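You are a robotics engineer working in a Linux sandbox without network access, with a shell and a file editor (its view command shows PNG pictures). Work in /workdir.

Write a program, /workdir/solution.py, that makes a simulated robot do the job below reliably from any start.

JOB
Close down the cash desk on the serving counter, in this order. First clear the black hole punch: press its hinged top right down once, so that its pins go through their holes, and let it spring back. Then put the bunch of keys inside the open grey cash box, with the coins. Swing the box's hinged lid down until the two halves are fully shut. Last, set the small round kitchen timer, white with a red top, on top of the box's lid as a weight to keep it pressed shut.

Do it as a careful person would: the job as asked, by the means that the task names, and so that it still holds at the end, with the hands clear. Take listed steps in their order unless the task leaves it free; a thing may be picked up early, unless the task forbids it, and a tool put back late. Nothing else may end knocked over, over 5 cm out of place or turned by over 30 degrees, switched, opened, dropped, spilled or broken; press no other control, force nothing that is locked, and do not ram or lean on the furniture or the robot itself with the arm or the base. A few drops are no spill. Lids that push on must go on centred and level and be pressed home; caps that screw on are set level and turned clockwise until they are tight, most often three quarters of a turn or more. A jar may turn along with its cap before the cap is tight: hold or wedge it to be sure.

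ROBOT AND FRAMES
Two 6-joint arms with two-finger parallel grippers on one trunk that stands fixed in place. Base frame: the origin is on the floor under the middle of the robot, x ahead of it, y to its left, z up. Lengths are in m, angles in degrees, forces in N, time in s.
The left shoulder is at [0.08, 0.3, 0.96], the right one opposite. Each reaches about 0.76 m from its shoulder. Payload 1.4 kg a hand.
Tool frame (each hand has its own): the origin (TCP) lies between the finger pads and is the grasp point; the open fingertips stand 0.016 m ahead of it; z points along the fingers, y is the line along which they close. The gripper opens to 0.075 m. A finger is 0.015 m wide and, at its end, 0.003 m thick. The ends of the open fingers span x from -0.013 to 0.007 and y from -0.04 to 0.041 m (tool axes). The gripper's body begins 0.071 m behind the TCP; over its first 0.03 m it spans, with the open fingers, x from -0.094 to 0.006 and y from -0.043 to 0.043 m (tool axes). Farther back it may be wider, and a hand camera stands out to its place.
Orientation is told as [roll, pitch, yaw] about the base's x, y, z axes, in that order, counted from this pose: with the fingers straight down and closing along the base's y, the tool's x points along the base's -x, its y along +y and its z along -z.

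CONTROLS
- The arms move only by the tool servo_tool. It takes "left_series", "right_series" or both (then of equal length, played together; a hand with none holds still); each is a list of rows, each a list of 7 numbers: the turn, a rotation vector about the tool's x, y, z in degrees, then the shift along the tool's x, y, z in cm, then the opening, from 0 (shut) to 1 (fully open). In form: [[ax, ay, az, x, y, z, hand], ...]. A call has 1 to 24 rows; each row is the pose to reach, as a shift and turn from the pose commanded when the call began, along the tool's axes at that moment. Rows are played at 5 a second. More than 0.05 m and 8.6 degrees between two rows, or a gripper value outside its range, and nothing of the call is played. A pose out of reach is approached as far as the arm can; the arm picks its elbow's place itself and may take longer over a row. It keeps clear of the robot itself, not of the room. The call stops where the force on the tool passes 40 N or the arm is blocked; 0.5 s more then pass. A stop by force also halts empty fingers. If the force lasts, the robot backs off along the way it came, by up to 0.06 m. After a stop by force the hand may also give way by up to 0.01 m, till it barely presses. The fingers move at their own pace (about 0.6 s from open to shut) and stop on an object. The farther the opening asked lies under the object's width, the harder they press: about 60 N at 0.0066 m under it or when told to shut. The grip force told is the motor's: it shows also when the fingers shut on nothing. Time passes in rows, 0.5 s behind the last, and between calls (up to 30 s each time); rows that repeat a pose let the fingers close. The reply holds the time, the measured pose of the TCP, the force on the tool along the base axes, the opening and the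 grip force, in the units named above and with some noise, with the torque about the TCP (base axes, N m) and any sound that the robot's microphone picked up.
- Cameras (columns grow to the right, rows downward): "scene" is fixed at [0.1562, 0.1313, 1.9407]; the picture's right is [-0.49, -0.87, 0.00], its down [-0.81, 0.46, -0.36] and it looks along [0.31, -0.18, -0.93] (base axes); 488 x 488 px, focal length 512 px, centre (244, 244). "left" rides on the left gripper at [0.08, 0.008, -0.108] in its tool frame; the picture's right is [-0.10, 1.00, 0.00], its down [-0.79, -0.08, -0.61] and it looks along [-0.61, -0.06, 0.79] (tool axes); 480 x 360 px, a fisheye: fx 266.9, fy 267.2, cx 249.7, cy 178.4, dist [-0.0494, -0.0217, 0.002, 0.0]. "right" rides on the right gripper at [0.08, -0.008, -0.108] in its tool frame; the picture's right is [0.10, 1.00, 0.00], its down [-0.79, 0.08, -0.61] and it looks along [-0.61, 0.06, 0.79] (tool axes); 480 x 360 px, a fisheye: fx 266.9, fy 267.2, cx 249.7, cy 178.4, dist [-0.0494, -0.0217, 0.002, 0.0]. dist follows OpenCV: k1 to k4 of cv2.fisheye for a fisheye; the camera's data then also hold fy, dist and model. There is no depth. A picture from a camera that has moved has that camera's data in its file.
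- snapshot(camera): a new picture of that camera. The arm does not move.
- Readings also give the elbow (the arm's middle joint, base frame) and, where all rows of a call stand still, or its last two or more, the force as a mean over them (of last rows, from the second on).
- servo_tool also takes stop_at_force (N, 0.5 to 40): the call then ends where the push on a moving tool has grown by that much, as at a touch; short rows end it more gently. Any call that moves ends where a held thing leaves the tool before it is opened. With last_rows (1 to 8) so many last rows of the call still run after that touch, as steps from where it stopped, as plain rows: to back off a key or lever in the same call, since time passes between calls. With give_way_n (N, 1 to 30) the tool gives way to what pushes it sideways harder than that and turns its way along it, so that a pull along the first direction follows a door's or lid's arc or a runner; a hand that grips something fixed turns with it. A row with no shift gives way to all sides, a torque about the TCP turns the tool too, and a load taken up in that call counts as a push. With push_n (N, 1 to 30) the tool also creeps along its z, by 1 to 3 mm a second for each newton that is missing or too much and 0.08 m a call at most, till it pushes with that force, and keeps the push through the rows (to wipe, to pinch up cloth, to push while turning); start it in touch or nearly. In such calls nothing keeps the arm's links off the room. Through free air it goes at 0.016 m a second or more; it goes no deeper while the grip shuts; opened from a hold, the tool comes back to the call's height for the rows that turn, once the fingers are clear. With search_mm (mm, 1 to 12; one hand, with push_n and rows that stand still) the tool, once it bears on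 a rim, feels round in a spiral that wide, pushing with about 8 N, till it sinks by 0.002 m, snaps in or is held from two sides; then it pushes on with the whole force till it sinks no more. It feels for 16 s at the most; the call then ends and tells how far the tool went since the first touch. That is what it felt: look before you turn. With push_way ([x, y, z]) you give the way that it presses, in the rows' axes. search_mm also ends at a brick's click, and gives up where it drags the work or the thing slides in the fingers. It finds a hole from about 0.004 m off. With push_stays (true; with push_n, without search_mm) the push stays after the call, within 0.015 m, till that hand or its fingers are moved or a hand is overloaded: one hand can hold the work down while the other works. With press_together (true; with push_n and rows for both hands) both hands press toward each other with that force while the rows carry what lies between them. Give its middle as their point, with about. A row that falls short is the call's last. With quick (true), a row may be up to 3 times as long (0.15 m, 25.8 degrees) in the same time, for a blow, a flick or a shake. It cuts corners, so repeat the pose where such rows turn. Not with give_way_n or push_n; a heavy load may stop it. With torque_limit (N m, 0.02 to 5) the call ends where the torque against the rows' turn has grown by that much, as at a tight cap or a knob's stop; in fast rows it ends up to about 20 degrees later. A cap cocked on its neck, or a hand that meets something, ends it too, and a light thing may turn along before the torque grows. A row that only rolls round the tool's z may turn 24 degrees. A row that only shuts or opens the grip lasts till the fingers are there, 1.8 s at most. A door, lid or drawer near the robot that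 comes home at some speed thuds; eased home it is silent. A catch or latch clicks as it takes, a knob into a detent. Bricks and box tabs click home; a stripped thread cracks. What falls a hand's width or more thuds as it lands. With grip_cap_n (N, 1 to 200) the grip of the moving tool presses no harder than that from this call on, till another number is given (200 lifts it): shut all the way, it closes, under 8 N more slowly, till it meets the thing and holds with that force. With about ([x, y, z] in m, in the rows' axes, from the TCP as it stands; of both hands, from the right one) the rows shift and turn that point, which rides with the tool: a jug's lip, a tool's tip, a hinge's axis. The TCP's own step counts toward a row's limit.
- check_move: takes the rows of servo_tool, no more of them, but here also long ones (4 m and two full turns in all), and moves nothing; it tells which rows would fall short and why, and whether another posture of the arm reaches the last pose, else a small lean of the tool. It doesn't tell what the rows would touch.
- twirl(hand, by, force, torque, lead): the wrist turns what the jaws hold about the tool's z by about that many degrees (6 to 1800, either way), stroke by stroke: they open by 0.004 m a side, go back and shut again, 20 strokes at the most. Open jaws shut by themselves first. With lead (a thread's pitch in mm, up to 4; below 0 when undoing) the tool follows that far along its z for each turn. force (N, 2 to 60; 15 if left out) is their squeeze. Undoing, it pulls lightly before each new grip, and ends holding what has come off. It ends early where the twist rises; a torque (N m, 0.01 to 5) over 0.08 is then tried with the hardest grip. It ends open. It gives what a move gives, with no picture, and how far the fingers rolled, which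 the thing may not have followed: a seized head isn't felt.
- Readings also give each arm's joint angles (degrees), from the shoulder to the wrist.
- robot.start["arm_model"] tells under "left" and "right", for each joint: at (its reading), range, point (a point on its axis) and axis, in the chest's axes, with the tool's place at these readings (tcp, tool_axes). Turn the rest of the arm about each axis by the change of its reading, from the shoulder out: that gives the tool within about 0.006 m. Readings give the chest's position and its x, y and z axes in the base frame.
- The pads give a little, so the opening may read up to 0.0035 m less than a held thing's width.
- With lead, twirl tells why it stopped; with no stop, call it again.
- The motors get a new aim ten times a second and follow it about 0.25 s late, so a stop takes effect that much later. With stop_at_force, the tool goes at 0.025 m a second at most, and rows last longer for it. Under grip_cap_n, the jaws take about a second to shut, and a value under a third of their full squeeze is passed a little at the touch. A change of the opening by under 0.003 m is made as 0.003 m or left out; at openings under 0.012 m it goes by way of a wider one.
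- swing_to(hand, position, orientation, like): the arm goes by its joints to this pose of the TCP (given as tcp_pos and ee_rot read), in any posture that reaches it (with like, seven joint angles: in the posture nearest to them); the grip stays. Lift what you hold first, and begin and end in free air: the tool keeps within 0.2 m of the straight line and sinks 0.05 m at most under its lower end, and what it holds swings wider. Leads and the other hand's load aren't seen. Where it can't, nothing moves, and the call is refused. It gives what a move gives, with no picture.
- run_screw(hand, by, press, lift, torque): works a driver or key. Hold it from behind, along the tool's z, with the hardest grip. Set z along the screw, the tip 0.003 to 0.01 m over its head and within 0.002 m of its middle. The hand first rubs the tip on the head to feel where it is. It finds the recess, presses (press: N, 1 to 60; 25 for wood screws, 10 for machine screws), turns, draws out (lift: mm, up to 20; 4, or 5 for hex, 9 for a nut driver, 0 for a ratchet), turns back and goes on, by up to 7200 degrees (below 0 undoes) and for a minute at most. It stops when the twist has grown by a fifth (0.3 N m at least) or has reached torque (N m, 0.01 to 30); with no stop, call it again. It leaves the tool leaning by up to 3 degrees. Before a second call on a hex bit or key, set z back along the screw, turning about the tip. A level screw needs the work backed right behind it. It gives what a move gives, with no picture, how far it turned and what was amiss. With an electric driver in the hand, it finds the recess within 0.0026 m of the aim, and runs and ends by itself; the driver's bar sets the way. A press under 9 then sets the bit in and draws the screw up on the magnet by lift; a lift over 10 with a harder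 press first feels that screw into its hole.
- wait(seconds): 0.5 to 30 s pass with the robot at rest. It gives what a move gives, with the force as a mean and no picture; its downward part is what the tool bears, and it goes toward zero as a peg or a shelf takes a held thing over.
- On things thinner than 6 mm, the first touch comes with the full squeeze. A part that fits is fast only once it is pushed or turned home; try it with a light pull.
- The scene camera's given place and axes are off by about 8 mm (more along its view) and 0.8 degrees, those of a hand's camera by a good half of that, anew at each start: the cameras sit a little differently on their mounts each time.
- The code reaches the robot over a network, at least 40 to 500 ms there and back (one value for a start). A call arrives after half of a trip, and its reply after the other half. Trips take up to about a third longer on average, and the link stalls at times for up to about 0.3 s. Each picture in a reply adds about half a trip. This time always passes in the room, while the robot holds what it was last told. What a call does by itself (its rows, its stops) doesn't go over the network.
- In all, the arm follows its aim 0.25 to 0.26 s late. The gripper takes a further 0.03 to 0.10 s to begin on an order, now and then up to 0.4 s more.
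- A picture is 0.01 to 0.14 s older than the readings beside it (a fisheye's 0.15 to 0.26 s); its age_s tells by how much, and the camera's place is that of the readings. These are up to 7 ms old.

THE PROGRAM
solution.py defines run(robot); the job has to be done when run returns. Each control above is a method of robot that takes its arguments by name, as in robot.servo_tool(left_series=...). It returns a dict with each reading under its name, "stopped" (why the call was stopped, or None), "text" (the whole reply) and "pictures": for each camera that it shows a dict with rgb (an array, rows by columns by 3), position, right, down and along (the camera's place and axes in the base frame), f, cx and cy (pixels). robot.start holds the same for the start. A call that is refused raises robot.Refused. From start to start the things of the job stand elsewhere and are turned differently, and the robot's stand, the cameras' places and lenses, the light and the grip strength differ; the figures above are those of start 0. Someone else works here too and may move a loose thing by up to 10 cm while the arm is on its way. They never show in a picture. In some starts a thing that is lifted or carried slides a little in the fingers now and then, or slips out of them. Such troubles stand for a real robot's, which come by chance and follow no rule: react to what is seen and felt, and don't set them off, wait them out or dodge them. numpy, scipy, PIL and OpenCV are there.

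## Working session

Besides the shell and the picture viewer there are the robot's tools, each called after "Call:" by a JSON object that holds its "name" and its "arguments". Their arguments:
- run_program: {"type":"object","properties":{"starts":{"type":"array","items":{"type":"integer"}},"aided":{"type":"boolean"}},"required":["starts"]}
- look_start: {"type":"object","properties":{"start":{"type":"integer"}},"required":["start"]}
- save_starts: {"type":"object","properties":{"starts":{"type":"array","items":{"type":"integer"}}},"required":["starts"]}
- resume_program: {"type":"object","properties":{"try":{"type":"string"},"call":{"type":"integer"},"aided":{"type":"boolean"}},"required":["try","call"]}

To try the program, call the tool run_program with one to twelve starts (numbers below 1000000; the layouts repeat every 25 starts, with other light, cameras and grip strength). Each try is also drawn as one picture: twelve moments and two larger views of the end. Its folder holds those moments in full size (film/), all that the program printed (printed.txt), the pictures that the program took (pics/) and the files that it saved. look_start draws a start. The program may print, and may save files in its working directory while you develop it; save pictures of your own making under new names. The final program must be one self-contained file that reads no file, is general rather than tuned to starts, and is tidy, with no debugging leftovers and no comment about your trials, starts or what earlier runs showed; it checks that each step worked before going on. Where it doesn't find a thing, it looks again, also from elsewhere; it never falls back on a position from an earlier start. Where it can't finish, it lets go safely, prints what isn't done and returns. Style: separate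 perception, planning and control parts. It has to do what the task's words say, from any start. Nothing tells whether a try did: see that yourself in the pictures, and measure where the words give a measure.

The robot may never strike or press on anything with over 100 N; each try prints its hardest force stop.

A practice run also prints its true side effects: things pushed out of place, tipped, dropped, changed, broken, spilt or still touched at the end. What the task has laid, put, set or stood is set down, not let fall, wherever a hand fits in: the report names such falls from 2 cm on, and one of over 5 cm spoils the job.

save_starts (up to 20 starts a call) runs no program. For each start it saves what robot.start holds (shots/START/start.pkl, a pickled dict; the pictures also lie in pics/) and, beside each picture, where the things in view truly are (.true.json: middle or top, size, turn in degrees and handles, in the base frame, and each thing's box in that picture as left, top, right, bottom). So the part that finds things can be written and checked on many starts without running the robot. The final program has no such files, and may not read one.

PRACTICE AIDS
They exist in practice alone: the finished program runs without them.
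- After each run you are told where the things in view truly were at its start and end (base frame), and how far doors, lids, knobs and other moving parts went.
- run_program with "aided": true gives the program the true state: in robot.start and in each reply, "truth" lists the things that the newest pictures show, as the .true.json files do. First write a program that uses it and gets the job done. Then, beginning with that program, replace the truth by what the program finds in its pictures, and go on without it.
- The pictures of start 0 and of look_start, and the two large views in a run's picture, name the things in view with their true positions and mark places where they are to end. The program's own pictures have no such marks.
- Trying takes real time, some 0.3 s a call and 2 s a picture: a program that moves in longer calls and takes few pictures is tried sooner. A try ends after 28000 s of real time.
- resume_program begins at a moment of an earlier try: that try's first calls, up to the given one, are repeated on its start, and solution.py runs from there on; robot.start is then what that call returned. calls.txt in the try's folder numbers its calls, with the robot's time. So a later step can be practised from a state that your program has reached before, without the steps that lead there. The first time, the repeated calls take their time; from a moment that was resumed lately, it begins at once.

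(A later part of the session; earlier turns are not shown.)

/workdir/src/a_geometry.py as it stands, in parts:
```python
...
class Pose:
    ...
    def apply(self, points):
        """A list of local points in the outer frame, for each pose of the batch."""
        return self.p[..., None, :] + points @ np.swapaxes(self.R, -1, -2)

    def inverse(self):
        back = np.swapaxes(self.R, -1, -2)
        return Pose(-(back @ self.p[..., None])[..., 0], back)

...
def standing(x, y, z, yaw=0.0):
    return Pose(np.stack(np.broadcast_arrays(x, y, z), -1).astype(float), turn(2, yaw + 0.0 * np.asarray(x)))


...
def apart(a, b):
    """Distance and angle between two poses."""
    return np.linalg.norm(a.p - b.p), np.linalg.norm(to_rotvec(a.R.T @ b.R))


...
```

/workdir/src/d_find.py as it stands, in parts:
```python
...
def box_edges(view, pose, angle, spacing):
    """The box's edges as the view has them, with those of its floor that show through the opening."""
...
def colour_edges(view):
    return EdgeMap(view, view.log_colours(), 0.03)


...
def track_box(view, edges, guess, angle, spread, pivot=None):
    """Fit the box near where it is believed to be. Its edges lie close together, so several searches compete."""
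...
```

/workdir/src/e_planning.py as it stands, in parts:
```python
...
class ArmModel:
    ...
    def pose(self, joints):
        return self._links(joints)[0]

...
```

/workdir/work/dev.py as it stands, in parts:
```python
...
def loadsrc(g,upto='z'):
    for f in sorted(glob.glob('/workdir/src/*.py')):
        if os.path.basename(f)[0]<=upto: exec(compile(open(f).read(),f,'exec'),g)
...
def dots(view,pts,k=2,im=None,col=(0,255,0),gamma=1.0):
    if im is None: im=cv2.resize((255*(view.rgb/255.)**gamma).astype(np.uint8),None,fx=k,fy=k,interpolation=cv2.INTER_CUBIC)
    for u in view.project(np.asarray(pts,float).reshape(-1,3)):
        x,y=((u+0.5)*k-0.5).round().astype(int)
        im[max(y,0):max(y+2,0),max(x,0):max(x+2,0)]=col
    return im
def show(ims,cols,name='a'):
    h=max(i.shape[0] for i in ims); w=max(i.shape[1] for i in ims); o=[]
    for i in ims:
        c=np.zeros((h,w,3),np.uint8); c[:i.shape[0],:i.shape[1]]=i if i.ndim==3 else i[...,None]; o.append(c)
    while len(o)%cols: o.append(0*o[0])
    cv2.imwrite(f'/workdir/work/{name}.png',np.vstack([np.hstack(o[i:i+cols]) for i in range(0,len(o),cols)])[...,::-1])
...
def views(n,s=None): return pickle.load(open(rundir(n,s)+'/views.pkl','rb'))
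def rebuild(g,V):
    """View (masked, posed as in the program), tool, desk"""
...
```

View /workdir/runs/017_start1/film.png

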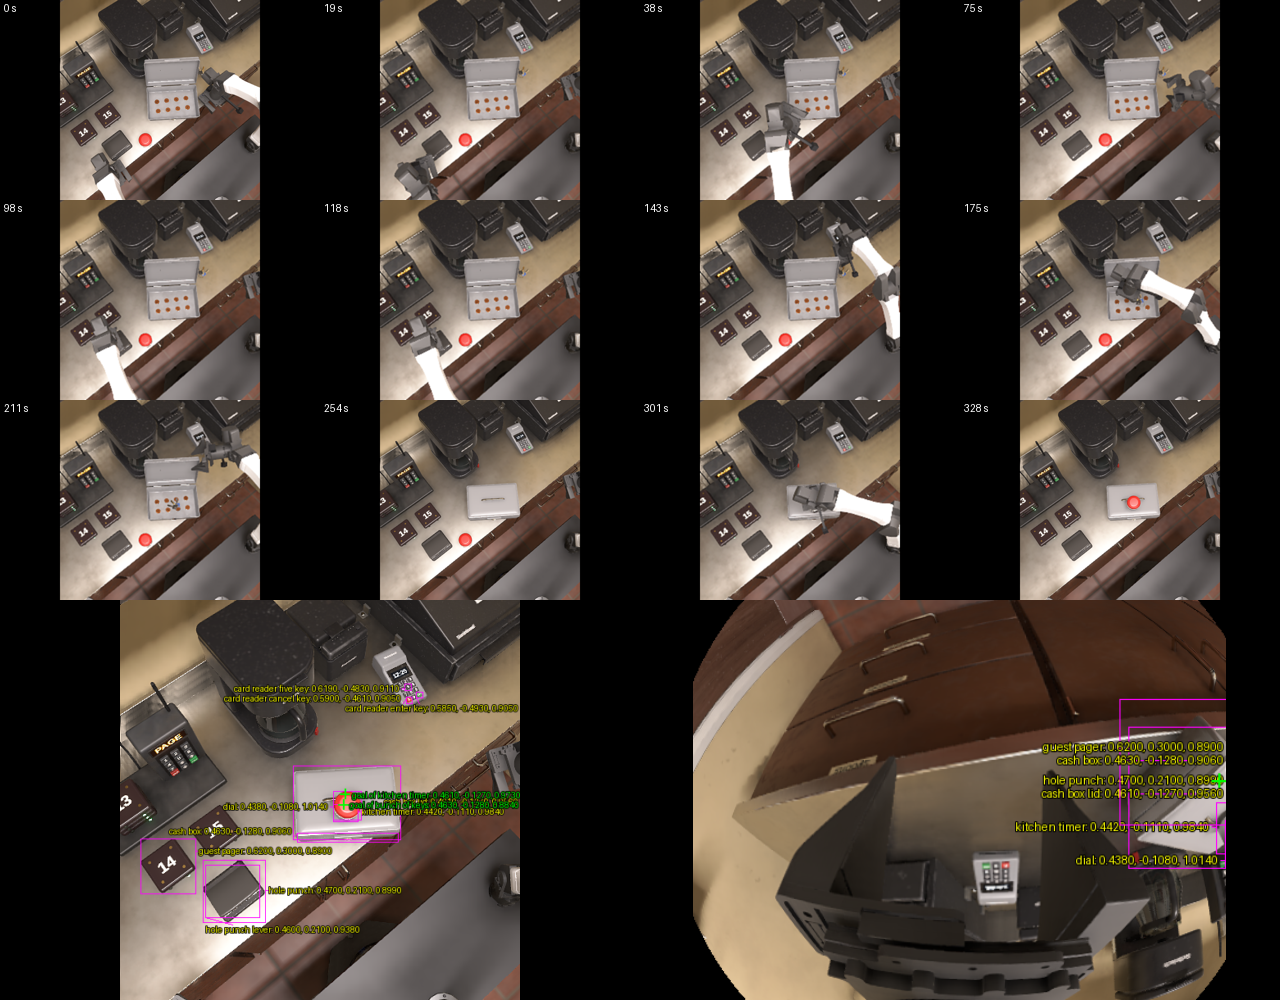

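```bash
cd /workdir && sed -n '/STEP weight_lid/,$p' runs/017_start1/log.txt | cut -c1-200; cat src/f_plans.py
```

```text
[128]   STEP weight_lid
[128]   plan timer right cost 0.6 [50.  34.7 71.3 38.9 -2.9 -3.5]
[132]   see timer [387.3 104.3 882.4] -0.0 match 0.45 share 1.00
[135]   see timer [386.9 104.7 881.4] -0.0 match 0.42 share 1.00
[138]   see timer [386.6 104.  881.7] -0.0 match 0.47 share 0.84
[138]   miss [-0.2 -0.4  1.4]
[140]   grip 0.0607
[144]   held [16.5  0.9 22.7] [-0.5  1. ] 0.0607 [ -2.7  -6.3 -11.8]
[144]   see timer [384.7 103.3 909. ] -0.0 match 0.58 share 0.53
[148]   see box [ 473.1 -128.1  879.6] -124.4 match 0.47 share 0.77
[149]   held [18.4  1.7 26.5] [-2.7  6.8] 0.0607 [-0.3  2.3 -9.9]
[149]   see timer [422.4 -90.2 997.9] -74.5 match 0.43 share 0.57
[152]     sink below -12.5 lag -7.4 force 3.3 [0.6 0. ]
[153]     sink below -6.6 lag -8.3 force 5.4 [ 0.3 -0.3]
[154]     sink below -2.3 lag -7.6 force 7.5 [0.3 0. ]
[155]     sink below -1.7 lag -3.0 force 9.2 [-1.5 -0.2]
[156]     sink below -1.5 lag 1.9 force 8.4 [-1.2 -0.5]
[157]     sink below -1.2 lag 6.6 force 6.8 [-1.3 -0. ]
[158]     sink below -0.9 lag 11.4 force 7.4 [-0.9 -0.2]
[165]   see box [ 456.9 -116.3  887.9] -125.0 match 0.49 share 1.00
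[165]   lid 0
[165]   see timer [436.1 -99.7 964.5] 0.0 match 0.70 share 1.00
[165]   see punch [466.4 222.  880. ] 0.2 match 0.42 share 1.00


KEY_OPENING = 0.021
LOOK_OPENING = 0.062
TIMER_BESIDE = 0.042
LID_BITE = 0.016
# Frames on the lid's free edges: x along the edge, y inward, z out of the lid's top.
LID_EDGES = ([standing(side * BOX_HALF[0], v, 0, 90 * side) for side in (1, -1) for v in (-0.058, -0.03)]
             + [standing(u, -BOX_HALF[1], 0) for u in (-0.095, -0.055, 0.055, 0.095)])


@dataclass
class Plan:
    """Tool poses for one hand, from the approach on, and what they cost (infinite: no plan)."""
    hand: str = None
    poses: Pose = None
    cost: float = np.inf


def cheapest(plans):
    return min(plans, key=lambda plan: plan.cost, default=Plan())


def shortage(value, ample, tight, least):
    """A cost that is 0 from `ample` on, has risen to 4 at `tight` and is infinite below `least`."""
    return np.where(value < least, np.inf, 4 * (np.maximum(ample - value, 0) / (ample - tight)) ** 2)


def path_costs(arm, paths, cost, width, blocks, touchable=(), load=None, gap=0.005, only_best=False):
    """Add to the cost of each path (candidate, pose) what it lacks in reach and in room.

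    `width` is the opening, for all poses of a path or for each.
    """
    widths = np.broadcast_to(width, paths.p.shape[1])
    bound = cost + shortage(arm.slack(paths).min(1), 7.0, 1.0, 0.5)
    order = np.argsort(bound)[:np.isfinite(bound).sum()]
    total = np.full(len(bound), np.inf)
    for first in range(0, len(order), 200):
        part = order[first:first + 200]
        if only_best and bound[part[0]] >= total.min():
            break
        room = np.min([arm.gaps(paths[part, i], w, blocks, touchable, load).min(-1) for i, w in enumerate(widths)], axis=0)
        total[part] = bound[part] + shortage(room, gap + 0.015, gap, gap - 0.007)
    return total


def best_path(arm, paths, *arguments, **options):
    cost = path_costs(arm, paths, *arguments, only_best=True, **options)
    return Plan(arm.hand, paths[cost.argmin()], cost.min()) if np.isfinite(cost).any() else Plan()


def with_sequel(plans, sequel):
    """The plan that is cheapest together with what has to follow it."""
    best = Plan()
    for plan in sorted(plans, key=lambda plan: plan.cost):
        if plan.cost < best.cost:
            best = cheapest([best, replace(plan, cost=plan.cost + sequel(plan).cost)])
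    return best


def resting_on(pose, points, level):
    """The poses moved up or down till the lowest of these tool points is at `level`."""
    return pose.shifted((level - pose.apply(points)[..., 2].min(-1))[..., None] * UP)


def share_in_view(desk, poses, points):
    """Which share of the points a hand's camera sees below its fingers and past the lid."""
    x, y, z = np.moveaxis(poses.inverse().apply(points) - CAMERA_IN_TOOL, -1, 0)
    seen = (x < 0) & (-x < 0.75 * z) & (np.abs(y) < z)
    if desk.box is not None:
        lid = (desk.box @ lid_pose(desk.lid)).inverse()
        eye, ends = lid.apply(poses.at(CAMERA_IN_TOOL))[:, None], lid.apply(points)
        crossing = ends + (eye - ends) * ends[:, 2:] / (ends[:, 2:] - eye[..., 2:])
        seen &= (eye[..., 2] * ends[:, 2] > -1e-6) | np.any(np.abs(crossing[..., :2]) > BOX_HALF + 0.005, axis=-1)
    return seen.mean(1)


def plan_view(arm, desk, points, distances, earlier=()):
    """A pose from which the hand's camera sees these points, unlike the `earlier` ones; or None."""
    tries, middle = 20000, points.mean(0)
    axes = pointing(arm.bearing(middle) + RNG.uniform(-75, 75, tries), RNG.uniform(0, 65, tries), RNG.uniform(-100, 100, tries))
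    ahead = RNG.uniform([-0.04, -0.1, distances[0]], [0.04, 0.1, distances[1]], (tries, 3))
    poses = Pose(middle - (axes @ ahead[..., None])[..., 0], axes)
    poses = poses[arm.slack(poses) > 3]
    joints = arm.joints(poses)
    novelty = np.min([np.linalg.norm(joints - arm.joints(pose), axis=1) for pose in earlier] + [np.full(len(joints), 70)], axis=0)
    cost = shortage(share_in_view(desk, poses, points), 0.95, 0.65, 0.4) + (np.abs(joints[:, 4:]).sum(1) / 110) ** 2 + (70 - novelty) / 20
    plan = best_path(arm, poses[:, None], cost, FULL_OPENING, desk.in_transit(), gap=0.025)
    return None if plan.poses is None else plan.poses[0]


def plan_press(arm, desk, point, stroke, *pressed):
    """Shut fingers that look at `point`, touch it and push it by `stroke`."""
    swing, tilt, roll = combinations(np.arange(-40, 41, 10.0), np.arange(0, 61, 3.0), np.arange(-90, 91, 30.0))
    axes = pointing(arm.bearing(point) + swing, tilt, roll)
    touch = resting_on(Pose(point - axes @ TIP, axes), finger_points(0.0).reshape(-1, 3), point[2])
    paths = stack([touch.backed(0.04).shifted(0.01 * UP), touch.shifted(0.015 * UP), touch, touch.shifted(stroke)], 1)
    cost = tilt / 15 + (swing / 25) ** 2 + np.abs(roll) / 30
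    return best_path(arm, paths, cost, 0.0, desk.blocks(*pressed), desk.only(*pressed))


def plan_punch_press(arm, desk):
    button = desk.punch.at(PUNCH_BUTTON)
    return plan_press(arm, desk, button, (desk.punch @ lever_pose(PUNCH_STROKE)).at(PUNCH_BUTTON) - button, "punch")


def plan_lid_press(arm, desk):
    spots = (desk.box @ lid_pose(0.0)).apply(np.array([(u, -0.058, LID_THICK) for u in (0.0, -0.04, 0.04)]))
    plans = [plan_press(arm, desk, spot, -0.002 * UP, "lid", "walls") for spot in spots]
    return cheapest(replace(plan, cost=plan.cost + extra) for plan, extra in zip(plans, (0, 1, 1)))


def plan_key_drop(arm, desk, keys_in_tool):
    """Lower the held keys onto the floor of the box, about as level as they lay."""
    u, v, heading, pitch, lean, slant = combinations(
        np.arange(-0.066, 0.07, 0.022), np.arange(-0.024, 0.025, 0.016), np.arange(-180, 180, 12.0),
        (-12, 0, 12), (-12, 0, 12), (0.0, 0.7))
    axes = turn(2, heading) @ keys_in_tool.R.T @ turn(1, pitch) @ turn(0, lean)
    load = keys_in_tool.apply(KEY_OUTLINE)
    down = Pose(desk.box.apply(np.c_[u, v, 0 * u]) - axes @ keys_in_tool.p, axes)
    down = resting_on(down, load, desk.box.p[2] + COIN_TOP_Z)
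    way = UP - slant[:, None] * axes[..., 2] * [1, 1, 0] / np.maximum(np.abs(axes[:, 2, 2:]), 0.5)
    paths = stack([down.shifted(height * way) for height in (0.075, 0.04, 0.0)], 1)
    cost = (u / 0.08) ** 2 + (v / 0.05) ** 2 + (pitch / 12) ** 2 + (lean / 12) ** 2
    return best_path(arm, paths, cost, (LOOK_OPENING, KEY_OPENING, KEY_OPENING), desk.blocks("counter"), desk.only("counter"), load)


def plan_key_grasp(arm, desk):
    """Fingertips either side of the uppermost key's blade, such that the hand fits the box too."""
    blade = desk.keys @ KEY_BLADE
    twist, lean = combinations(np.arange(-15, 16, 5.0), np.arange(-30, 31, 5.0))
    plans = []
    for tilt, flip in product(np.arange(-40, 61, 10.0), (0, 180)):
        axes = pointing(blade.yaw + twist + flip, tilt + 0 * twist, lean=lean)
        lowest = TIP + [np.clip(0.0007 + 0.00013 * tilt, -0.003, 0.0045), 0, 0]
        grasp = Pose(blade.at([0.001, 0.0015, KEY_THICK / 2]) - axes @ lowest, axes)
        grasp = resting_on(grasp, finger_points(KEY_OPENING)[:, :4].reshape(-1, 3), blade.p[2])
        cost = (twist / 10) ** 2 + abs(tilt - 5) / 25 + (lean / 12) ** 2 + (lean / 20) ** 4
        paths = stack([grasp.backed(0.03).shifted(height * UP) for height in (0.035, 0.01)] + [grasp.shifted(0.02 * UP), grasp], 1)
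        widths = (LOOK_OPENING, LOOK_OPENING, KEY_OPENING, KEY_OPENING)
        plans.append(best_path(arm, paths, cost, widths, desk.blocks("counter"), desk.only("counter")))
    return with_sequel(plans, lambda plan: plan_key_drop(arm, desk, plan.poses[-1].inverse() @ desk.keys))


def plan_timer_drop(arm, desk, timer_in_tool):
    """Stand the held timer on the shut lid, beside the handle, and draw the fingers back."""
    u, v, heading = combinations(np.arange(-0.07, 0.071, 0.01), (-TIMER_BESIDE, TIMER_BESIDE), np.arange(-180, 180, 7.5))
    spots = (desk.box @ lid_pose(0.0)).apply(np.c_[u, v, np.full(len(u), LID_THICK)])
    down = Pose(spots, turn(2, heading)) @ timer_in_tool.inverse()
    paths = stack([down.shifted(0.035 * UP), down, down.backed(0.04), down.backed(0.075)], 1)
    return best_path(arm, paths, (u / 0.02) ** 2 + 2.0 * (v > 0), FULL_OPENING, desk.blocks("lid", "walls", "timer"), desk.only("lid", "walls"))


def plan_timer_grasp(arm, desk):
    """A grasp round the timer's steel base with which it can also be stood on the lid."""
    swing = np.arange(-72, 73, 4.0)
    plans = []
    for tilt, height in zip(*combinations(np.arange(15, 56, 2.5), (0.025, 0.03, 0.035))):
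        axes = pointing(arm.bearing(desk.timer.p) + swing, tilt + 0 * swing)
        grasp = Pose(np.tile(desk.timer.p + height * UP, (len(swing), 1)), axes)
        paths = stack([grasp.backed(0.075), grasp.backed(0.04), grasp, grasp.shifted(0.03 * UP)], 1)
        cost = (swing / 50) ** 2 + tilt / 60 + ((height - 0.025) / 0.008) ** 2
        plans.append(best_path(arm, paths, cost, FULL_OPENING, desk.blocks("counter", "timer"), desk.only("counter", "timer")))
    return with_sequel(plans, lambda plan: plan_timer_drop(arm, desk, plan.poses[2].inverse() @ desk.timer))


def lid_forks(edge, axes, pushing):
    """Tool poses with the open fingers round this edge of the lid, and the play that they leave it.

    `pushing` runs from 1 (the upper finger lies on the lid) to 0 (the lid lies on the lower one).
    """
    local = finger_points(FULL_OPENING) @ (axes.swapaxes(1, 2) @ edge.R)[:, None]
    order = np.argsort(local[:, :, :4, 2].mean(2), axis=1)
    lower, upper = (local[np.arange(len(local)), order[:, i]] for i in (0, 1))
    inward = LID_BITE - np.minimum(lower[:, :4, 1].mean(1), upper[:, :4, 1].mean(1) + 0.03 * (pushing == 0))
    roof = np.where(upper[..., 1] + inward[:, None] > -0.004, upper[..., 2], 1).min(1)
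    floor = np.where(lower[..., 1] + inward[:, None] > -0.004, lower[..., 2], -1).max(1)
    play = roof - floor - LID_THICK
    rise = -floor - pushing * np.minimum(play, 0.06)
    return Pose(edge.apply(np.c_[0 * rise, inward, rise]), axes), play


def plan_lid_lead(arm, desk, edge, last):
    """Fork one edge of the lid, lead it down to the angle `last` and slide out from under it."""
    swing, tilt, roll = combinations(np.arange(-75, 76, 12.5), np.arange(20, 96, 12.5), np.arange(-120, 121, 15.0))
    axes = pointing(arm.bearing(desk.box.p) + swing, tilt, roll)
    angles = np.linspace(desk.lid, last, 2 + int(abs(desk.lid - last) / 7.5))
    layers, total = [], 0.0
    for angle in angles:
        frame = desk.box @ lid_pose(angle) @ edge
        poses, play = lid_forks(frame, axes, np.clip((angle - 50) / 25, 0, 1) if layers else 0.5)
        outside = poses.shifted(-0.035 * unit(frame.R[:, 1] * [1, 1, 0]))
        paths = stack([poses.backed(0.06)] * (not layers) + [poses] + [outside, outside.backed(0.03)] * int(angle == last), 1)
        cost = path_costs(arm, paths, shortage(play, 0.03, 0.014, 0.012), FULL_OPENING, desk.blocks("lid", "handle"),
                          [desk.lid_block(angle)], gap=0.008)
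        usable = np.isfinite(cost)
        if not usable.any():
            return Plan()
        joints, came_from = arm.joints(poses[usable]), np.zeros(usable.sum(), int)
        if layers:
            steps = np.linalg.norm(joints[:, None] - layers[-1][1], axis=-1)
            ways = total + np.where(steps < 40, (steps / 20) ** 2, np.inf)
            came_from, total = ways.argmin(1), ways.min(1)
        total = total + cost[usable]
        layers.append((paths[usable], joints, came_from))
    chain, index = [], total.argmin()
    for paths, _, came_from in layers[::-1]:
        chain, index = list(paths[index]) + chain, came_from[index]
    return Plan(arm.hand, stack(chain), total.min())


def plan_lid_swing(arm, desk):
    """The best way to ease the lid down; the farther it is led, the better."""
    best = Plan()
    for last, extra in ((11.0, 0.0), (16.0, 6.0), (28.0, 25.0), (50.0, 60.0)):
        if extra < best.cost:
            plan = cheapest(plan_lid_lead(arm, desk, edge, last) for edge in LID_EDGES)
            best = cheapest([best, replace(plan, cost=plan.cost + extra)])
    return best
```

```bash
cd /workdir && cat work/dev.py work/debug.py; cat src/b_shapes.py src/c_vision.py
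```

```text
import sys,pickle,json,glob,time,os
import numpy as np, cv2
sys.path.insert(0,'/workdir/work')
def loadsrc(g,upto='z'):
    for f in sorted(glob.glob('/workdir/src/*.py')):
        if os.path.basename(f)[0]<=upto: exec(compile(open(f).read(),f,'exec'),g)
def start(s): return pickle.load(open(f'/workdir/shots/{s}/start.pkl','rb'))
def things(lst):
    o={'coins':[]}
    for t in lst:
        if t['name']=='coin': o['coins'].append(t['centre'])
        elif 'centre' in t: o[t['name']]=t
    return o
def true(s): return things(json.load(open(f'/workdir/shots/{s}/pics/000_scene.true.json'))['things'])
def log(n): return pickle.load(open(glob.glob(f'/workdir/runs/{n:03d}_*/log.pkl')[0],'rb'))
def dots(view,pts,k=2,im=None,col=(0,255,0),gamma=1.0):
    if im is None: im=cv2.resize((255*(view.rgb/255.)**gamma).astype(np.uint8),None,fx=k,fy=k,interpolation=cv2.INTER_CUBIC)
    for u in view.project(np.asarray(pts,float).reshape(-1,3)):
        x,y=((u+0.5)*k-0.5).round().astype(int)
        im[max(y,0):max(y+2,0),max(x,0):max(x+2,0)]=col
    return im
def show(ims,cols,name='a'):
    h=max(i.shape[0] for i in ims); w=max(i.shape[1] for i in ims); o=[]
    for i in ims:
        c=np.zeros((h,w,3),np.uint8); c[:i.shape[0],:i.shape[1]]=i if i.ndim==3 else i[...,None]; o.append(c)
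    while len(o)%cols: o.append(0*o[0])
    cv2.imwrite(f'/workdir/work/{name}.png',np.vstack([np.hstack(o[i:i+cols]) for i in range(0,len(o),cols)])[...,::-1])
def rundir(n,s=None): return glob.glob(f'/workdir/runs/{n:03d}_start{"*" if s is None else s}')[0]
def views(n,s=None): return pickle.load(open(rundir(n,s)+'/views.pkl','rb'))
def rebuild(g,V):
    """View (masked, posed as in the program), tool, desk"""
    Pose=g['Pose']; v=g['View'](V['pic']); d=g['Desk'](**{k:(Pose(*x) if isinstance(x,tuple) else x) for k,x in V['desk'].items()})
    ms={}
    for h,a in V['arms'].items():
        m=g['ArmModel'](h,a['err']); m.base=a['base']; ms[h]=m
    if V['cam']=='scene':
        v.pose=Pose(*V['fix'])@v.pose
        for h,a in V['arms'].items():
            t=ms[h].true(Pose(*a['read'])); v.cover([s.moved(t) for s in g['hand_solids'](a['width'])],3); v.cover_balls(*ms[h].balls(t))
        return v,None,d
    a=V['arms'][V['cam']]; t=ms[V['cam']].true(v.pose@Pose(*a['told']).inverse()); v.pose=t@Pose(*a['mount'])
    v.cover([s.moved(t) for s in g['hand_solids'](a['width'])],4)
    return v,t,d
def log(*a): pass


import pickle, copy
np.set_printoptions(precision=1, suppress=True, linewidth=200)
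VIEWS, LINES, CLOCK, MOVES = [], [], [0], []
def log(*a):
    line = " ".join(f"{x:.4g}" if isinstance(x, float) else str(x) for x in a)
    LINES.append(f"[{CLOCK[0]}] " + line)
    if not line.startswith("  "): print(LINES[-1])
def watch(job):
    class Spy:
        def __init__(s, r): s.r = r; s.start = r.start; s.Refused = r.Refused
        def __getattr__(s, n):
            def f(**k):
                CLOCK[0] += 1; r = getattr(s.r, n)(**k)
                if r.get("stopped"): log("STOPPED", r["stopped"])
                for l in r.get("text", "").splitlines():
                    if l.startswith("heard") or "reach" in l or "short" in l: log(l)
                if n == "snapshot":
                    c = k["camera"]; a = job.arms.get(c)
                    VIEWS.append(dict(n=CLOCK[0], cam=c, pic=r["pictures"][c], truth=r.get("truth"), fix=(np.zeros(3), np.eye(3)) if job.scene_fix is None else (job.scene_fix.p, job.scene_fix.R),
                        desk={k: (v.p, v.R) if isinstance(v, Pose) else v for k, v in vars(job.desk).items()},
                        arms={h: dict(read=(a.reading.p, a.reading.R), err=a.model.joint_error, base=a.model.base, width=a.width,
                                      mount=(a.mount.p, a.mount.R), told=(a.told_mount.p, a.told_mount.R)) for h, a in job.arms.items()}))
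                return r
            return f
    def spy_play(arm):
        play = arm.play
        def f(aims, *a, **k):
            first = arm.aim; ok = play(aims, *a, **k)
            MOVES.append(dict(n=CLOCK[0], hand=arm.hand, first=(first.p, first.R), aims=[(q.p, q.R) for q in aims], read=(arm.reading.p, arm.reading.R),
                              force=arm.force, width=arm.width, ok=ok, joints=arm.reply[arm.hand + "_joint angles"]))
            return ok
        arm.play = f
    for a in job.arms.values(): spy_play(a)
    job.robot = Spy(job.robot)
    for a in job.arms.values(): a.robot = job.robot
def dump(job):
    pickle.dump(MOVES, open("moves.pkl", "wb")); pickle.dump(VIEWS, open("views.pkl", "wb")); open("log.txt", "w").write("\n".join(LINES) + "\n")


# ======================================================================================
# Shapes of the hand and of the things
# ======================================================================================

COUNTER_Z = 0.88
FULL_OPENING = 0.075
TIP = np.array([0.0, 0.0, 0.0155])
CAMERA_IN_TOOL = np.array([0.08, 0.0, -0.108])

# Sections of a finger in the tool frame: z, far x, near x, thickness at the near and far edge.
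FINGER_SECTIONS = ((0.015, -0.0055, 0.007, 0.0018, 0.0018), (-0.014, -0.027, 0.007, 0.007, 0.004),
                   (-0.046, -0.047, 0.007, 0.020, 0.016), (-0.066, -0.088, 0.007, 0.0235, 0.0235))
PALM = Solid(cuboid((-0.094, 0.006), (-0.044, 0.044), (-0.101, -0.071)))
FINGER_RACK = Solid(cuboid((-0.02, 0.006), (-0.04, 0.04), (-0.071, -0.061)))


def finger_corners(side, width):
    """Corners of each section: far inner, near inner, near outer, far outer."""
    corners = [[(far, 0, z), (near, 0, z), (near, thick_near, z), (far, thick_far, z)]
               for z, far, near, thick_near, thick_far in FINGER_SECTIONS]
    return (np.array(corners) + [0, width / 2, 0]) * [1, side, 1]


def hand_solids(width):
    fingers = [finger_corners(side, width) for side in (1, -1)]
    return [Solid(a, b) for finger in fingers for a, b in zip(finger, finger[1:])] + [PALM, FINGER_RACK]


def finger_edges(width):
    """The fingers' silhouette as their own camera sees it."""
    lines = [sample_line(np.vstack([c[2::-1, 0], c[:3, 2]]), 0.002)
             for c in (finger_corners(side, width) for side in (1, -1))]
    return [np.vstack(part) for part in zip(*lines)]


# The box's frame: x along the hinge, y from the front to the hinge, origin under its middle.
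BOX_HALF = np.array([0.125, 0.084])
BOX_RIM_Z = 0.053
BOX_FLOOR_Z = 0.0055
COIN_TOP_Z = 0.006
HINGE = np.array([0.0, 0.086, 0.054])
LID_THICK = 0.0305
LID_TOP_Z = HINGE[2] + LID_THICK
LID_OPEN = 105.0
HANDLE_HALF = np.array([0.055, 0.005])
BOX_RIM = rounded_rectangle(*BOX_HALF, 0.011, BOX_RIM_Z)
BOX_BASE = Solid(BOX_RIM, rounded_rectangle(0.119, 0.0765, 0.011, 0.001))
BOX_FLOOR = rounded_rectangle(0.1175, 0.0748, 0.008, BOX_FLOOR_Z)
LID_RIM = rounded_rectangle(*BOX_HALF, 0.011, 0.0)
LID_SHOULDER = rounded_rectangle(0.1228, 0.0812, 0.011, 0.0237)
LID = Solid(LID_RIM, LID_SHOULDER, rounded_rectangle(0.111, 0.070, 0.011, LID_THICK))
HANDLE = Solid(cuboid((-0.045, 0.045), (-0.002, 0.002), (LID_THICK + 0.005, LID_THICK + 0.009)))


def lid_pose(angle):
    """The lid's frame in the box's frame; its origin is the middle of the lid's rim."""
    axes = turn(0, -np.asarray(angle, float))
    return Pose(HINGE - axes @ (HINGE * [1, 1, 0]), axes)


def box_parts(angle):
    """The solids of the box with its lid at this angle, and its sharp rims."""
    lid = lid_pose(angle)
    return [BOX_BASE, LID.moved(lid), HANDLE.moved(lid)], [BOX_RIM, lid.apply(LID_RIM), lid.apply(LID_SHOULDER)]


# The punch's frame: x from the lever's raised end to its hinge.
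PUNCH_PIVOT = np.array([0.029, 0.0, 0.034])
PUNCH_BUTTON = np.array([-0.036, 0.0, 0.0722])
PUNCH_LIP = np.array([[-0.045, 0.045, 0.0613], [-0.045, -0.045, 0.0613]])
PUNCH_STROKE = 16.0
PUNCH_BASE = Solid(*(rounded_rectangle(0.0525, 0.0575, 0.011, z) for z in (0.0, 0.011)))
PUNCH_FRAME = Solid(cuboid((0.0, 0.04), (-0.0486, 0.0486), (0.007, 0.04)))
PUNCH_LEVER = Solid([(x, side * y, z) for side in (1, -1) for x, y, z in (
    (-0.044, 0.051, 0.074), (-0.048, 0.049, 0.070), (-0.045, 0.053, 0.0613), (-0.025, 0.051, 0.0703),
    (0.0, 0.051, 0.0607), (0.02, 0.051, 0.049), (0.0377, 0.053, 0.035), (0.0377, 0.053, 0.03))])


def lever_pose(angle):
    axes = turn(1, -np.asarray(angle, float))
    return Pose(PUNCH_PIVOT - axes @ PUNCH_PIVOT, axes)


def punch_parts(angle=0.0):
    return [PUNCH_BASE, PUNCH_FRAME, PUNCH_LEVER.moved(lever_pose(angle))], []


TIMER_RADIUS = 0.031
TIMER_HEIGHT = 0.061
TIMER_CAP = Solid(circle(0.0304, 0.0485), circle(0.0279, 0.0564), circle(0.019, TIMER_HEIGHT))
TIMER = Solid(TIMER_CAP.points, circle(TIMER_RADIUS, 0.0))
TIMER_CAP_SIDE = circle(0.0295, 0.0522, 24)
TIMER_SEAMS = [circle(TIMER_RADIUS, 0.0321), circle(TIMER_RADIUS, 0.0339), circle(0.0304, 0.0487)]

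# The keys' frame: x from the ring along the middle key; the uppermost key lies toward +y.
KEY_RING = np.array([-0.021, 0.0, 0.0])
KEY_THICK = 0.0066
KEY_BLADE = Pose(KEY_RING, turn(2, 32)) @ standing(0.041, 0, 0)
KEY_BLADE_WIDTH = 0.008
KEY_OUTLINE = np.vstack([circle(0.036, z, 12) for z in (0.0, KEY_THICK)])
# Points on the blue head, which is the lowest or, with the bunch turned over, the uppermost.
KEY_BLUE = (np.array([[-0.006, -0.018, 0.002], [-0.0105, -0.015, 0.002], [-0.0015, -0.014, 0.002]]),
            np.array([[-0.005, 0.017, KEY_THICK], [0.001, 0.008, KEY_THICK], [-0.006, 0.002, KEY_THICK]]))


def key_edges():
    """Edges of the ring and the three keys as they show from above."""
    blade = [(0.029, 0.004), (0.053, 0.004), (0.057, 0.0), (0.053, -0.004), (0.029, -0.004)]
    half_head = np.array([(0.009, -0.0109), (0.026, -0.0109), (0.0282, -0.009), (0.0282, -0.002)])
    top_head = rounded_rectangle(0.0106, 0.0109, 0.003, 0.0)[list(range(16)) + [0], :2] + [0.0176, 0.0]
    lines = [sample_line(circle(0.0129, 0.0037)[8:26] + KEY_RING, 0.003)]
    for angle, z, head in ((32, KEY_THICK, top_head), (0, 0.0044, half_head - 0.0005), (-32, 0.0024, half_head)):
        for flat in (blade, head):
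            lines.append(sample_line(Pose(KEY_RING, turn(2, angle)).apply(np.c_[flat, np.full(len(flat), z)]), 0.003))
    return [np.vstack(part) for part in zip(*lines)]


# ======================================================================================
# Perception
# ======================================================================================

class View:
    """A picture with its camera."""

    def __init__(self, picture):
        self.rgb = picture["rgb"]
        u, _, v = np.linalg.svd(np.array([picture["right"], picture["down"], picture["along"]], float).T)
        self.pose = Pose(np.array(picture["position"], float), u @ v)
        self.focal = np.array([picture["f"], picture.get("fy", picture["f"])])
        self.centre = np.array([picture["cx"], picture["cy"]]) - 0.5
        self.lens = np.array(picture["dist"]) if picture.get("model") == "fisheye" else None
        rows, cols = np.indices(self.rgb.shape[:2])
        self.blind = (self.lens is not None) & (np.hypot(cols - self.centre[0], rows - self.centre[1]) > self.focal[0])

    def _stretch(self, angle):
        k, s = self.lens, angle * angle
        return 1 + s * (k[0] + s * (k[1] + s * (k[2] + s * k[3])))

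    def project(self, points):
        v = (points - self.pose.p) @ self.pose.R
        if self.lens is None:
            return v[..., :2] / np.maximum(v[..., 2:], 1e-3) * self.focal + self.centre
        off = np.hypot(v[..., 0], v[..., 1]) + 1e-12
        angle = np.minimum(np.arctan2(off, v[..., 2]), 1.5)
        return v[..., :2] * (angle * self._stretch(angle) / off)[..., None] * self.focal + self.centre

    def rays(self, pixels):
        flat = (np.asarray(pixels, float) - self.centre) / self.focal
        if self.lens is None:
            return unit(np.concatenate([flat, np.ones_like(flat[..., :1])], -1)) @ self.pose.R.T
        angle = radius = np.linalg.norm(flat, axis=-1, keepdims=True)
        for _ in range(10):
            angle = np.minimum(radius / self._stretch(angle), 1.5)
        return np.concatenate([unit(flat) * np.sin(angle), np.cos(angle)], -1) @ self.pose.R.T

    def on_level(self, pixels, z):
        rays = self.rays(pixels)
        return self.pose.p + rays * (z - self.pose.p[2]) / np.minimum(rays[..., 2:], -1e-3)

    def sample(self, image, points, outside=0):
        """The image's values at a two-dimensional array of points."""
        pixels = self.project(points).astype(np.float32)
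        return cv2.remap(image, pixels, None, cv2.INTER_LINEAR, borderValue=outside)

    def sees(self, points):
        return self.sample(self.blind.astype(np.float32), points[None], 1)[0] < 0.01

    def cover(self, solids, pad):
        """Mark what lies behind these solids as not seen."""
        mask = np.zeros(self.blind.shape, np.uint8)
        for solid in solids:
            border = self.project(sample_line(solid.outline(self.pose.p), 0.003, closed=True)[0])
            cv2.fillPoly(mask, [border.round().astype(np.int32)], 1)
        self.blind |= cv2.dilate(mask, cv2.getStructuringElement(cv2.MORPH_ELLIPSE, (2 * pad + 1,) * 2)) > 0

    def cover_balls(self, centres, radii):
        corners = unit(RNG.normal(size=(60, 3)))
        self.cover([Solid(centre + radius * corners) for centre, radius in zip(centres, radii)], 2)

    def log_colours(self):
        return np.log(cv2.GaussianBlur(self.rgb.astype(np.float32), (0, 0), 0.8) + 25.0)


class EdgeMap:
    """How well each pixel passes for an edge of each direction, at several blurs.

    With `signed`, only edges count where the image falls toward the outside of a shape.
    """
    BINS = 24
    BLURS = (8.0, 4.0, 2.0, 1.0)

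    def __init__(self, view, image, typical, signed=False):
        self.view = view
        image = np.atleast_3d(image)
        gx, gy = (np.atleast_3d(cv2.Scharr(image, cv2.CV_32F, *d, scale=1 / 32)) for d in ((1, 0), (0, 1)))
        xx, xy, yy = (gx * gx).mean(2), (gx * gy).mean(2), (gy * gy).mean(2)
        size = np.sqrt(xx + yy)
        if signed:
            facing = np.arctan2(-gy.mean(2), -gx.mean(2))
        else:
            facing = 0.5 * np.arctan2(2 * xy, xx - yy)
        rows, cols = np.indices(size.shape, dtype=np.float32)
        dx, dy = 1.5 * np.cos(facing), 1.5 * np.sin(facing)
        beside = np.maximum(*(cv2.remap(size, cols + s * dx, rows + s * dy, cv2.INTER_LINEAR) for s in (1, -1)))
        crest = np.clip((size - beside) / (0.15 * size + 1e-6) + 0.5, 0, 1)
        strength = crest * size ** 2 / (size ** 2 + typical ** 2) * ~view.blind
        layers = []
        for k in range(self.BINS if signed else self.BINS // 2):
            agree = np.cos(facing - np.float32(2 * np.pi * k / self.BINS))
            layers.append(strength * (np.maximum(agree, 0) if signed else agree) ** 16)
        self.height, self.count = size.shape[0], len(layers)
        self.maps = {blur: np.vstack([cv2.GaussianBlur(layer, (0, 0), blur) for layer in layers]) * (0.6 + blur)
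                     for blur in self.BLURS}

    def response(self, poses, points, directions, blur=1.0):
        """The edge response at each model point, for each pose of a batch."""
        pixels = self.view.project(poses.apply(points))
        way = self.view.project(poses.apply(points + 0.001 * directions)) - pixels
        layer = np.round(np.arctan2(-way[..., 0], way[..., 1]) * self.BINS / (2 * np.pi)) % self.count
        inside = (pixels[..., 1] > 0) & (pixels[..., 1] < self.height - 1)
        pixels[..., 1] += layer * self.height
        return inside * cv2.remap(self.maps[blur], pixels.astype(np.float32), None, cv2.INTER_LINEAR)


def search(score, spread, blurs=EdgeMap.BLURS, count=500, prior=0.003):
    """The small correction that maximises score(batch, blur), by the cross-entropy method."""
    spread = np.asarray(spread, float)
    mean, shape = np.zeros(len(spread)), np.eye(len(spread))
    best = mean
    for blur in np.repeat(blurs, 4):
        batch = np.vstack([best, RNG.multivariate_normal(mean, shape, count)])
        value = score(batch * spread, blur) - prior * (batch ** 2).sum(1)
        elite = batch[np.argsort(-value)[:count // 12]]
        best, mean = elite[0], elite.mean(0)
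        shape = 1.6 * np.cov(elite.T) + 0.1 * shape
    return best * spread


def visible_edges(solids, creases, eye, spacing):
    """Points and directions along the outlines of the solids and along sharp creases."""
    loops = [solid.outline(eye) for solid in solids] + list(creases)
    points, directions = (np.vstack(part) for part in zip(*(sample_line(c, spacing, True) for c in loops)))
    seen = ~np.any([solid.hides(points, eye, -0.0012) for solid in solids], axis=0)
    return points[seen], directions[seen]
```

```bash
cd /workdir && cat src/d_find.py src/e_z_calibrate.py; cat work/t_k.py
```

```text
@dataclass
class Sighting:
    """Where a thing was seen, how well its edges matched (0 to 1) and which share of them was in view."""
    pose: Pose
    match: float = 0.0
    share: float = 0.0

    @property
    def merit(self):
        return self.match * min(1.0, self.share / 0.6) ** 0.5


def fit(edges, model, guess, spread, pivot=None, blurs=EdgeMap.BLURS, count=500, bonus=None):
    """Move the model (points, directions) from `guess` onto the picture's edges.

    `spread` tells how far: turns about `pivot` (degrees), shifts along x and y, and along the line of sight.
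    """
    pivot = guess.p if pivot is None else pivot
    ways = np.array([[1, 0, 0], [0, 1, 0], unit(edges.view.pose.p - guess.p)])

    def nudged(change):
        axes = from_rotvec(change[..., :3])
        return Pose(pivot + change[..., 3:] @ ways + axes @ (guess.p - pivot), axes @ guess.R)

    def score(change, blur):
        poses = nudged(change)
        return edges.response(poses, *model, blur).mean(1) + (bonus(poses) if bonus else 0.0)

    return judge(edges, model, nudged(search(score, spread, blurs, count)))


def judge(edges, model, pose):
    seen = edges.view.sees(pose.apply(model[0]))
    response = edges.response(pose[None], *model)[0]
    return Sighting(pose, response[seen].sum() / max(seen.sum(), 1), seen.mean())


def seen_from(view, parts, pose, spacing):
    return visible_edges(*parts, pose.inverse().at(view.pose.p), spacing)


def box_edges(view, pose, angle, spacing):
    """The box's edges as the view has them, with those of its floor that show through the opening."""
    parts, eye = box_parts(angle), pose.inverse().at(view.pose.p)
    floor = sample_line(BOX_FLOOR, spacing, True)
    at_rim = floor[0] + (eye - floor[0]) * (BOX_RIM_Z - BOX_FLOOR_Z) / max(eye[2] - BOX_FLOOR_Z, 1e-3)
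    seen = np.all(np.abs(at_rim[:, :2]) < BOX_HALF - 0.004, axis=1) & ~parts[0][1].hides(floor[0], eye, 0.0)
    return [np.vstack([outer, inner[seen]]) for outer, inner in zip(visible_edges(*parts, eye, spacing), floor)]


def colour_edges(view):
    return EdgeMap(view, view.log_colours(), 0.03)


def work_area(step):
    """A grid over the part of the counter that the arms can reach."""
    x, y = np.meshgrid(np.arange(0.34, 0.78, step), np.arange(-0.7, 0.6, step), indexing="ij")
    return np.stack([x, y, np.full(x.shape, COUNTER_Z)], -1)


def peaks(points, values, spacing, count):
    """Indices of the highest values whose points lie at least `spacing` from each other."""
    chosen, values = [], np.array(values, float)
    while len(chosen) < count and np.isfinite(values.max()):
        chosen.append(values.argmax())
        values[np.linalg.norm(points - points[chosen[-1]], axis=-1) < spacing] = -np.inf
    return chosen


def sweep(edges, model, places, yaws, blur, count, spacing):
    """The best few upright poses of a model among all these places and turns."""
    scores = np.array([edges.response(standing(*places.T, yaw), *model, blur).mean(1) for yaw in yaws])
    return [standing(*places[i], yaws[scores[:, i].argmax()]) for i in peaks(places, scores.max(0), spacing, count)]


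def flat_spread(shift, yaw):
    return [0.01, 0.01, yaw, shift, shift, 1e-5]


def find_box(view, edges, before=None):
    """Search a view from above for the box; gives its sighting and the lid's angle.

    A box that has been seen `before` may have had its lid moved since. What stands higher than
    the shut lid, a raised lid or else the handle, tells the lid's angle.
    """
    places = work_area(0.008).reshape(-1, 3)
    places = places[view.sees(places)]
    kinds = [(BOX_RIM, (LID_OPEN,))]
    if before is not None:
        kinds = [(BOX_RIM, (LID_OPEN, 95.0, 85.0, 75.0)), (lid_pose(0.0).apply(LID_SHOULDER), (0.0,))]
    found = []
    for top, angles in kinds:
        guesses = sweep(edges, sample_line(top, 0.025, True), places, np.arange(0, 180, 4.0), 2.0, 10, 0.025)
        guesses += [guess @ standing(0, 0, 0, 180) for guess in guesses]
        if before is not None:
            guesses = [guess for guess in guesses if apart(guess, before)[1] < 45][:4] + [upright(before, COUNTER_Z)]
        for guess, angle in product(guesses, angles):
            model = box_edges(view, guess, angle, 0.012)
            sighting = fit(edges, model, guess, flat_spread(0.005, 2.0), blurs=(2.0, 1.0), count=150)
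            high = model[0][:, 2] > LID_TOP_Z + 0.003
            found.append((sighting.merit + 0.5 * judge(edges, [part[high] for part in model], sighting.pose).merit, sighting, angle))
    _, best, angle = max(found, key=lambda f: f[0])
    return track_box(view, edges, best.pose, angle, [0.3, 0.3, 1.0, 0.005, 0.005, 0.01]), angle


def track_box(view, edges, guess, angle, spread, pivot=None):
    """Fit the box near where it is believed to be. Its edges lie close together, so several searches compete."""
    model = box_edges(view, guess, angle, 0.01)
    searches = [(1.0, EdgeMap.BLURS)] + [(share, (4.0, 4.0, 2.0, 1.0)) for share in (1.0, 0.7, 0.7, 0.5)]
    rough = max((fit(edges, model, guess, share * np.array(spread), pivot, blurs, 300) for share, blurs in searches),
                key=lambda s: s.match * s.share)
    model = box_edges(view, rough.pose, angle, 0.006)
    return fit(edges, model, rough.pose, np.minimum(spread, [1, 1, 1, 0.003, 0.003, 0.003]), pivot, (2.0, 1.0, 1.0))


def dark_edges(view):
    return EdgeMap(view, -view.log_colours().mean(2), 0.06, signed=True)


def track_punch(view, guess):
    """Fit the punch near where it is believed to be, by its dark base and the dark gap under its raised lever."""
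    edges = dark_edges(view)
    sighting = Sighting(guess)
    for spread, blurs in (([0.3, 0.3, 4.0, 0.008, 0.008, 0.002], EdgeMap.BLURS), ([0.5, 0.5, 2.0, 0.003, 0.003, 0.003], (2.0, 1.0))):
        outline = seen_from(view, punch_parts(), sighting.pose, 0.003)
        low = outline[0][:, 2] < 0.012
        model = [np.vstack([part[low], lip]) for part, lip in zip(outline, sample_line(PUNCH_LIP, 0.003))]
        sighting = fit(edges, model, sighting.pose, spread, blurs=blurs)
    return sighting


def find_punch(view):
    """Search a view from above for the punch: dark all round its outline, and plain on top."""
    colours = view.log_colours()
    dark = dark_edges(view)
    places = work_area(0.008).reshape(-1, 3)
    places = places[view.sees(places)]
    foot = sample_line(rounded_rectangle(0.0525, 0.0575, 0.011, 0.02)[::-1], 0.015, True)
    top = PUNCH_PIVOT + np.array([(x, y, 0.008 - 0.45 * x) for x in np.linspace(-0.06, -0.01, 9)
                                  for y in np.linspace(-0.04, 0.04, 11)])
    found = []
    for pose in sweep(dark, foot, places, np.arange(-45, 45, 9.0), 4.0, 8, 0.06):
        model = seen_from(view, punch_parts(), pose, 0.005)
        sighting = fit(dark, model, pose, flat_spread(0.008, 6.0), blurs=(4.0, 2.0, 1.0), count=200)
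        surface = view.sample(colours, sighting.pose.apply(top)[None])[0]
        mottled = np.diff(np.percentile(surface.mean(1), [10, 90]))[0]
        tinted = np.median(surface[:, 0] - 2 * surface[:, 1] + surface[:, 2])
        found.append(replace(sighting, match=sighting.match - 0.5 * max(mottled - 0.3, 0) - 2 * max(tinted - 0.06, 0)))
    return max(found, key=lambda s: s.merit)


def redness(view):
    colours = view.log_colours()
    return colours[..., 0] - np.maximum(colours[..., 1], colours[..., 2]) - np.abs(colours[..., 1] - colours[..., 2])


def find_timer(view, level, depth_spread=1e-5):
    """Search for the timer's red cap, the timer standing at height `level`."""
    red = redness(view)
    edges = EdgeMap(view, red, 0.05, signed=True)
    mask = (red > 0.42) & (view.rgb[..., 0] > 60) & ~view.blind
    _, _, stats, centres = cv2.connectedComponentsWithStats(mask.astype(np.uint8))
    disc = np.vstack([circle(r, 0.057, 12) for r in (0.008, 0.016, 0.024)])
    found = [Sighting(standing(0, 0, level))]
    for index in 1 + np.argsort(-stats[1:, cv2.CC_STAT_AREA])[:8]:
        guess = standing(*view.on_level(centres[index], level + 0.055)[:2], level)
        if stats[index, cv2.CC_STAT_AREA] < 40 or not (0.3 < guess.p[0] < 0.85 and abs(guess.p[1]) < 0.75):
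            continue
        model = seen_from(view, ([TIMER_CAP], []), guess, 0.003)
        sighting = fit(edges, model, guess, [0.01, 0.01, 0.01, 0.012, 0.012, depth_spread], count=300)
        inside = sighting.pose.apply(disc)
        inside = inside[view.sees(inside)]
        filled = np.mean(view.sample(red, inside[None]) > 0.15) if len(inside) else 0.0
        found.append(replace(sighting, match=sighting.match * filled))
    return max(found, key=lambda s: s.merit)


def track_timer(view, guess, shift, tilt):
    """Fit the whole timer near where it is believed to be."""
    edges, sighting = colour_edges(view), Sighting(guess)
    for share, blurs in ((1.0, EdgeMap.BLURS), (0.4, (2.0, 1.0))):
        model = seen_from(view, ([TIMER], TIMER_SEAMS), sighting.pose, 0.003)
        spread = share * np.array([tilt, tilt, 0.01, shift, shift, shift])
        sighting = fit(edges, model, sighting.pose, spread, sighting.pose.at(0.03 * UP), blurs)
    cap = sighting.pose.apply(TIMER_CAP_SIDE)
    near_side = cap[np.argsort(np.linalg.norm(cap - view.pose.p, axis=1))[:5]]
    return sighting if np.median(view.sample(redness(view), near_side[None])) > 0.15 else Sighting(guess)


def find_keys(view, edges, level, depth_spread=1e-5):
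    """Search for the keys at height `level`: a small blue patch with three blades beside it."""
    colours = view.log_colours()
    blue = colours[..., 2] - 0.5 * (colours[..., 0] + colours[..., 1])
    grid = work_area(0.002) * [1, 1, 0] + level * UP
    plan = view.sample(blue, grid)
    plan = cv2.GaussianBlur(plan, (0, 0), 1.5) - cv2.medianBlur(np.uint8(np.clip(plan * 200 + 128, 0, 255)), 21) / 200 + 0.64
    plan[view.sample(view.blind.astype(np.float32), grid, 1) > 0] = -np.inf
    model = key_edges()
    beside = sample_line(circle(0.052, 0.0), 0.008, True)[0]
    found = [Sighting(standing(0, 0, level))]
    yaws = turn(2, np.arange(0, 360, 6.0))
    for spot, head in product(grid.reshape(-1, 3)[peaks(grid.reshape(-1, 3), plan.ravel(), 0.03, 6)], KEY_BLUE):
        around = np.median(view.sample(blue, spot + beside[None]))

        def blueness(poses):
            return np.clip(view.sample(blue, poses.apply(head)).mean(1) - around, 0, 0.3)

        middle = view.on_level(view.project(spot), level + head[0, 2])
        poses = Pose(middle - yaws @ head.mean(0), yaws)
        blurs = (4.0, 2.0, 1.0) if np.linalg.norm(spot - view.pose.p) < 0.001 * view.focal[0] else (2.0, 1.0, 1.0)
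        rough = edges.response(poses, *model, blurs[0]).mean(1)
        for i in peaks(poses.R[:, 0], rough, 0.3, 3):
            sighting = fit(edges, model, poses[i], [0.01, 0.01, 6.0, 0.003, 0.003, depth_spread],
                           blurs=blurs, count=250, bonus=blueness)
            crossed = judge(edges, (model[0], np.cross(model[1], UP)), sighting.pose).match
            found.append(replace(sighting, match=sighting.match - crossed + 0.5 * blueness(sighting.pose[None])[0]))
    return max(found, key=lambda s: s.merit)


def find_mount(view, tool, width):
    """Where the hand's camera truly sits in the tool frame, from how it sees its fingers."""
    spread = [0.2, 0.2, 0.2, 0.004, 0.004, 0.004]
    sighting = fit(colour_edges(view), finger_edges(width), tool, spread, count=800)
    return (sighting.pose if sighting.match > 0.25 else tool).inverse() @ view.pose


def calibrate(looks, box):
    """Each arm's errors, the box's true place and which of the looks agree with these.

    A look holds a hand, its joint readings and its tool's pose in the box's frame.
    """
    usual = np.array([1.0, 2.0, 2.0, 3.5, 2.0, 2.5, 0.008, 0.008, 0.006])

    def unpack(x):
        errors = x[3:].reshape(2, 9) * usual
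        models = {hand: ArmModel(hand, e[:6], e[6:]) for hand, e in zip(SIDES, errors)}
        return models, standing(*(box.p[:2] + 0.015 * x[:2]), COUNTER_Z, box.yaw + x[2])

    def misfit(x):
        models, place = unpack(x)
        pairs = [(models[hand].pose(joints), place @ tool) for hand, joints, tool in looks]
        return np.concatenate([x] + [np.r_[(a.p - b.p) / 0.003, to_rotvec(a.R @ b.R.T) / 0.6] for a, b in pairs])

    solution = least_squares(misfit, np.zeros(21), loss="soft_l1", f_scale=2.0)
    solution = least_squares(misfit, solution.x, loss="cauchy", f_scale=2.5)
    return *unpack(solution.x), np.abs(solution.fun[21:]).reshape(-1, 6).max(1) < 4.5
from dev import *
loadsrc(globals())
ims=[]
for n,s in ((16,2),(14,0)):
  L=open(rundir(n,s)+'/log.txt').read()
  import re
  for m in re.finditer(r'\[(\d+)\]   see keys \[(.*?)\] (\S+) .*\n\[\d+\]     sink',L):
    V=[V for V in views(n,s) if V['n']==int(m[1])][0]; v,t,d=rebuild(globals(),V)
    p=np.array(m[2].split(),float)/1000; k=standing(*p,float(m[3]))
    im=dots(v,k.apply(key_edges()[0]),4,gamma=.7); u=v.project(p)*4; x=int(np.clip(u[0]-300,0,1320)); y=int(np.clip(u[1]-300,0,840))
    ims.append(im[y:y+600,x:x+600])
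show(ims,3)
```

```bash
cd /workdir/work && cat > t_k.py <<'E'
from dev import *
loadsrc(globals())
V=[V for V in views(17,1) if V['n']==148][0]; v,t,d=rebuild(globals(),V)
a=dots(v,d.box.apply(box_edges(v,d.box,0.0,0.004)[0]),2)
b=dots(v,np.zeros((0,3)),2)
e=colour_edges(v)
for i in range(4):
    s=track_box(v,e,d.box,d.lid,[0.7,0.7,1.2,0.005,0.005,0.005],t.p); print(1000*s.pose.p,s.match,s.share,apart(s.pose@d.box.inverse()@t,t))
p=standing(.4731,-.1281,.8796,-124.4)
c=dots(v,p.apply(box_edges(v,p,0.0,0.004)[0]),2)
show([a,c],2)
E
OMP_NUM_THREADS=1 python3 t_k.py
```

```text
[ 457.62926559 -117.34191749  879.66413276] 0.4731657527043269 0.720620842572062 (np.float64(0.0017963343810742428), np.float64(0.9932150321517274))
[ 457.57493488 -117.32616299  879.6535686 ] 0.4733563232421875 0.720620842572062 (np.float64(0.0018738196811556454), np.float64(1.012967719122211))
[ 457.61675814 -117.39510343  879.62944915] 0.47250112680288464 0.720620842572062 (np.float64(0.0016285340489586842), np.float64(0.9406146736978459))
[ 457.65708947 -117.33021344  879.5927087 ] 0.47372821514423075 0.720620842572062 (np.float64(0.00197872113161595), np.float64(1.039283348615016))
```

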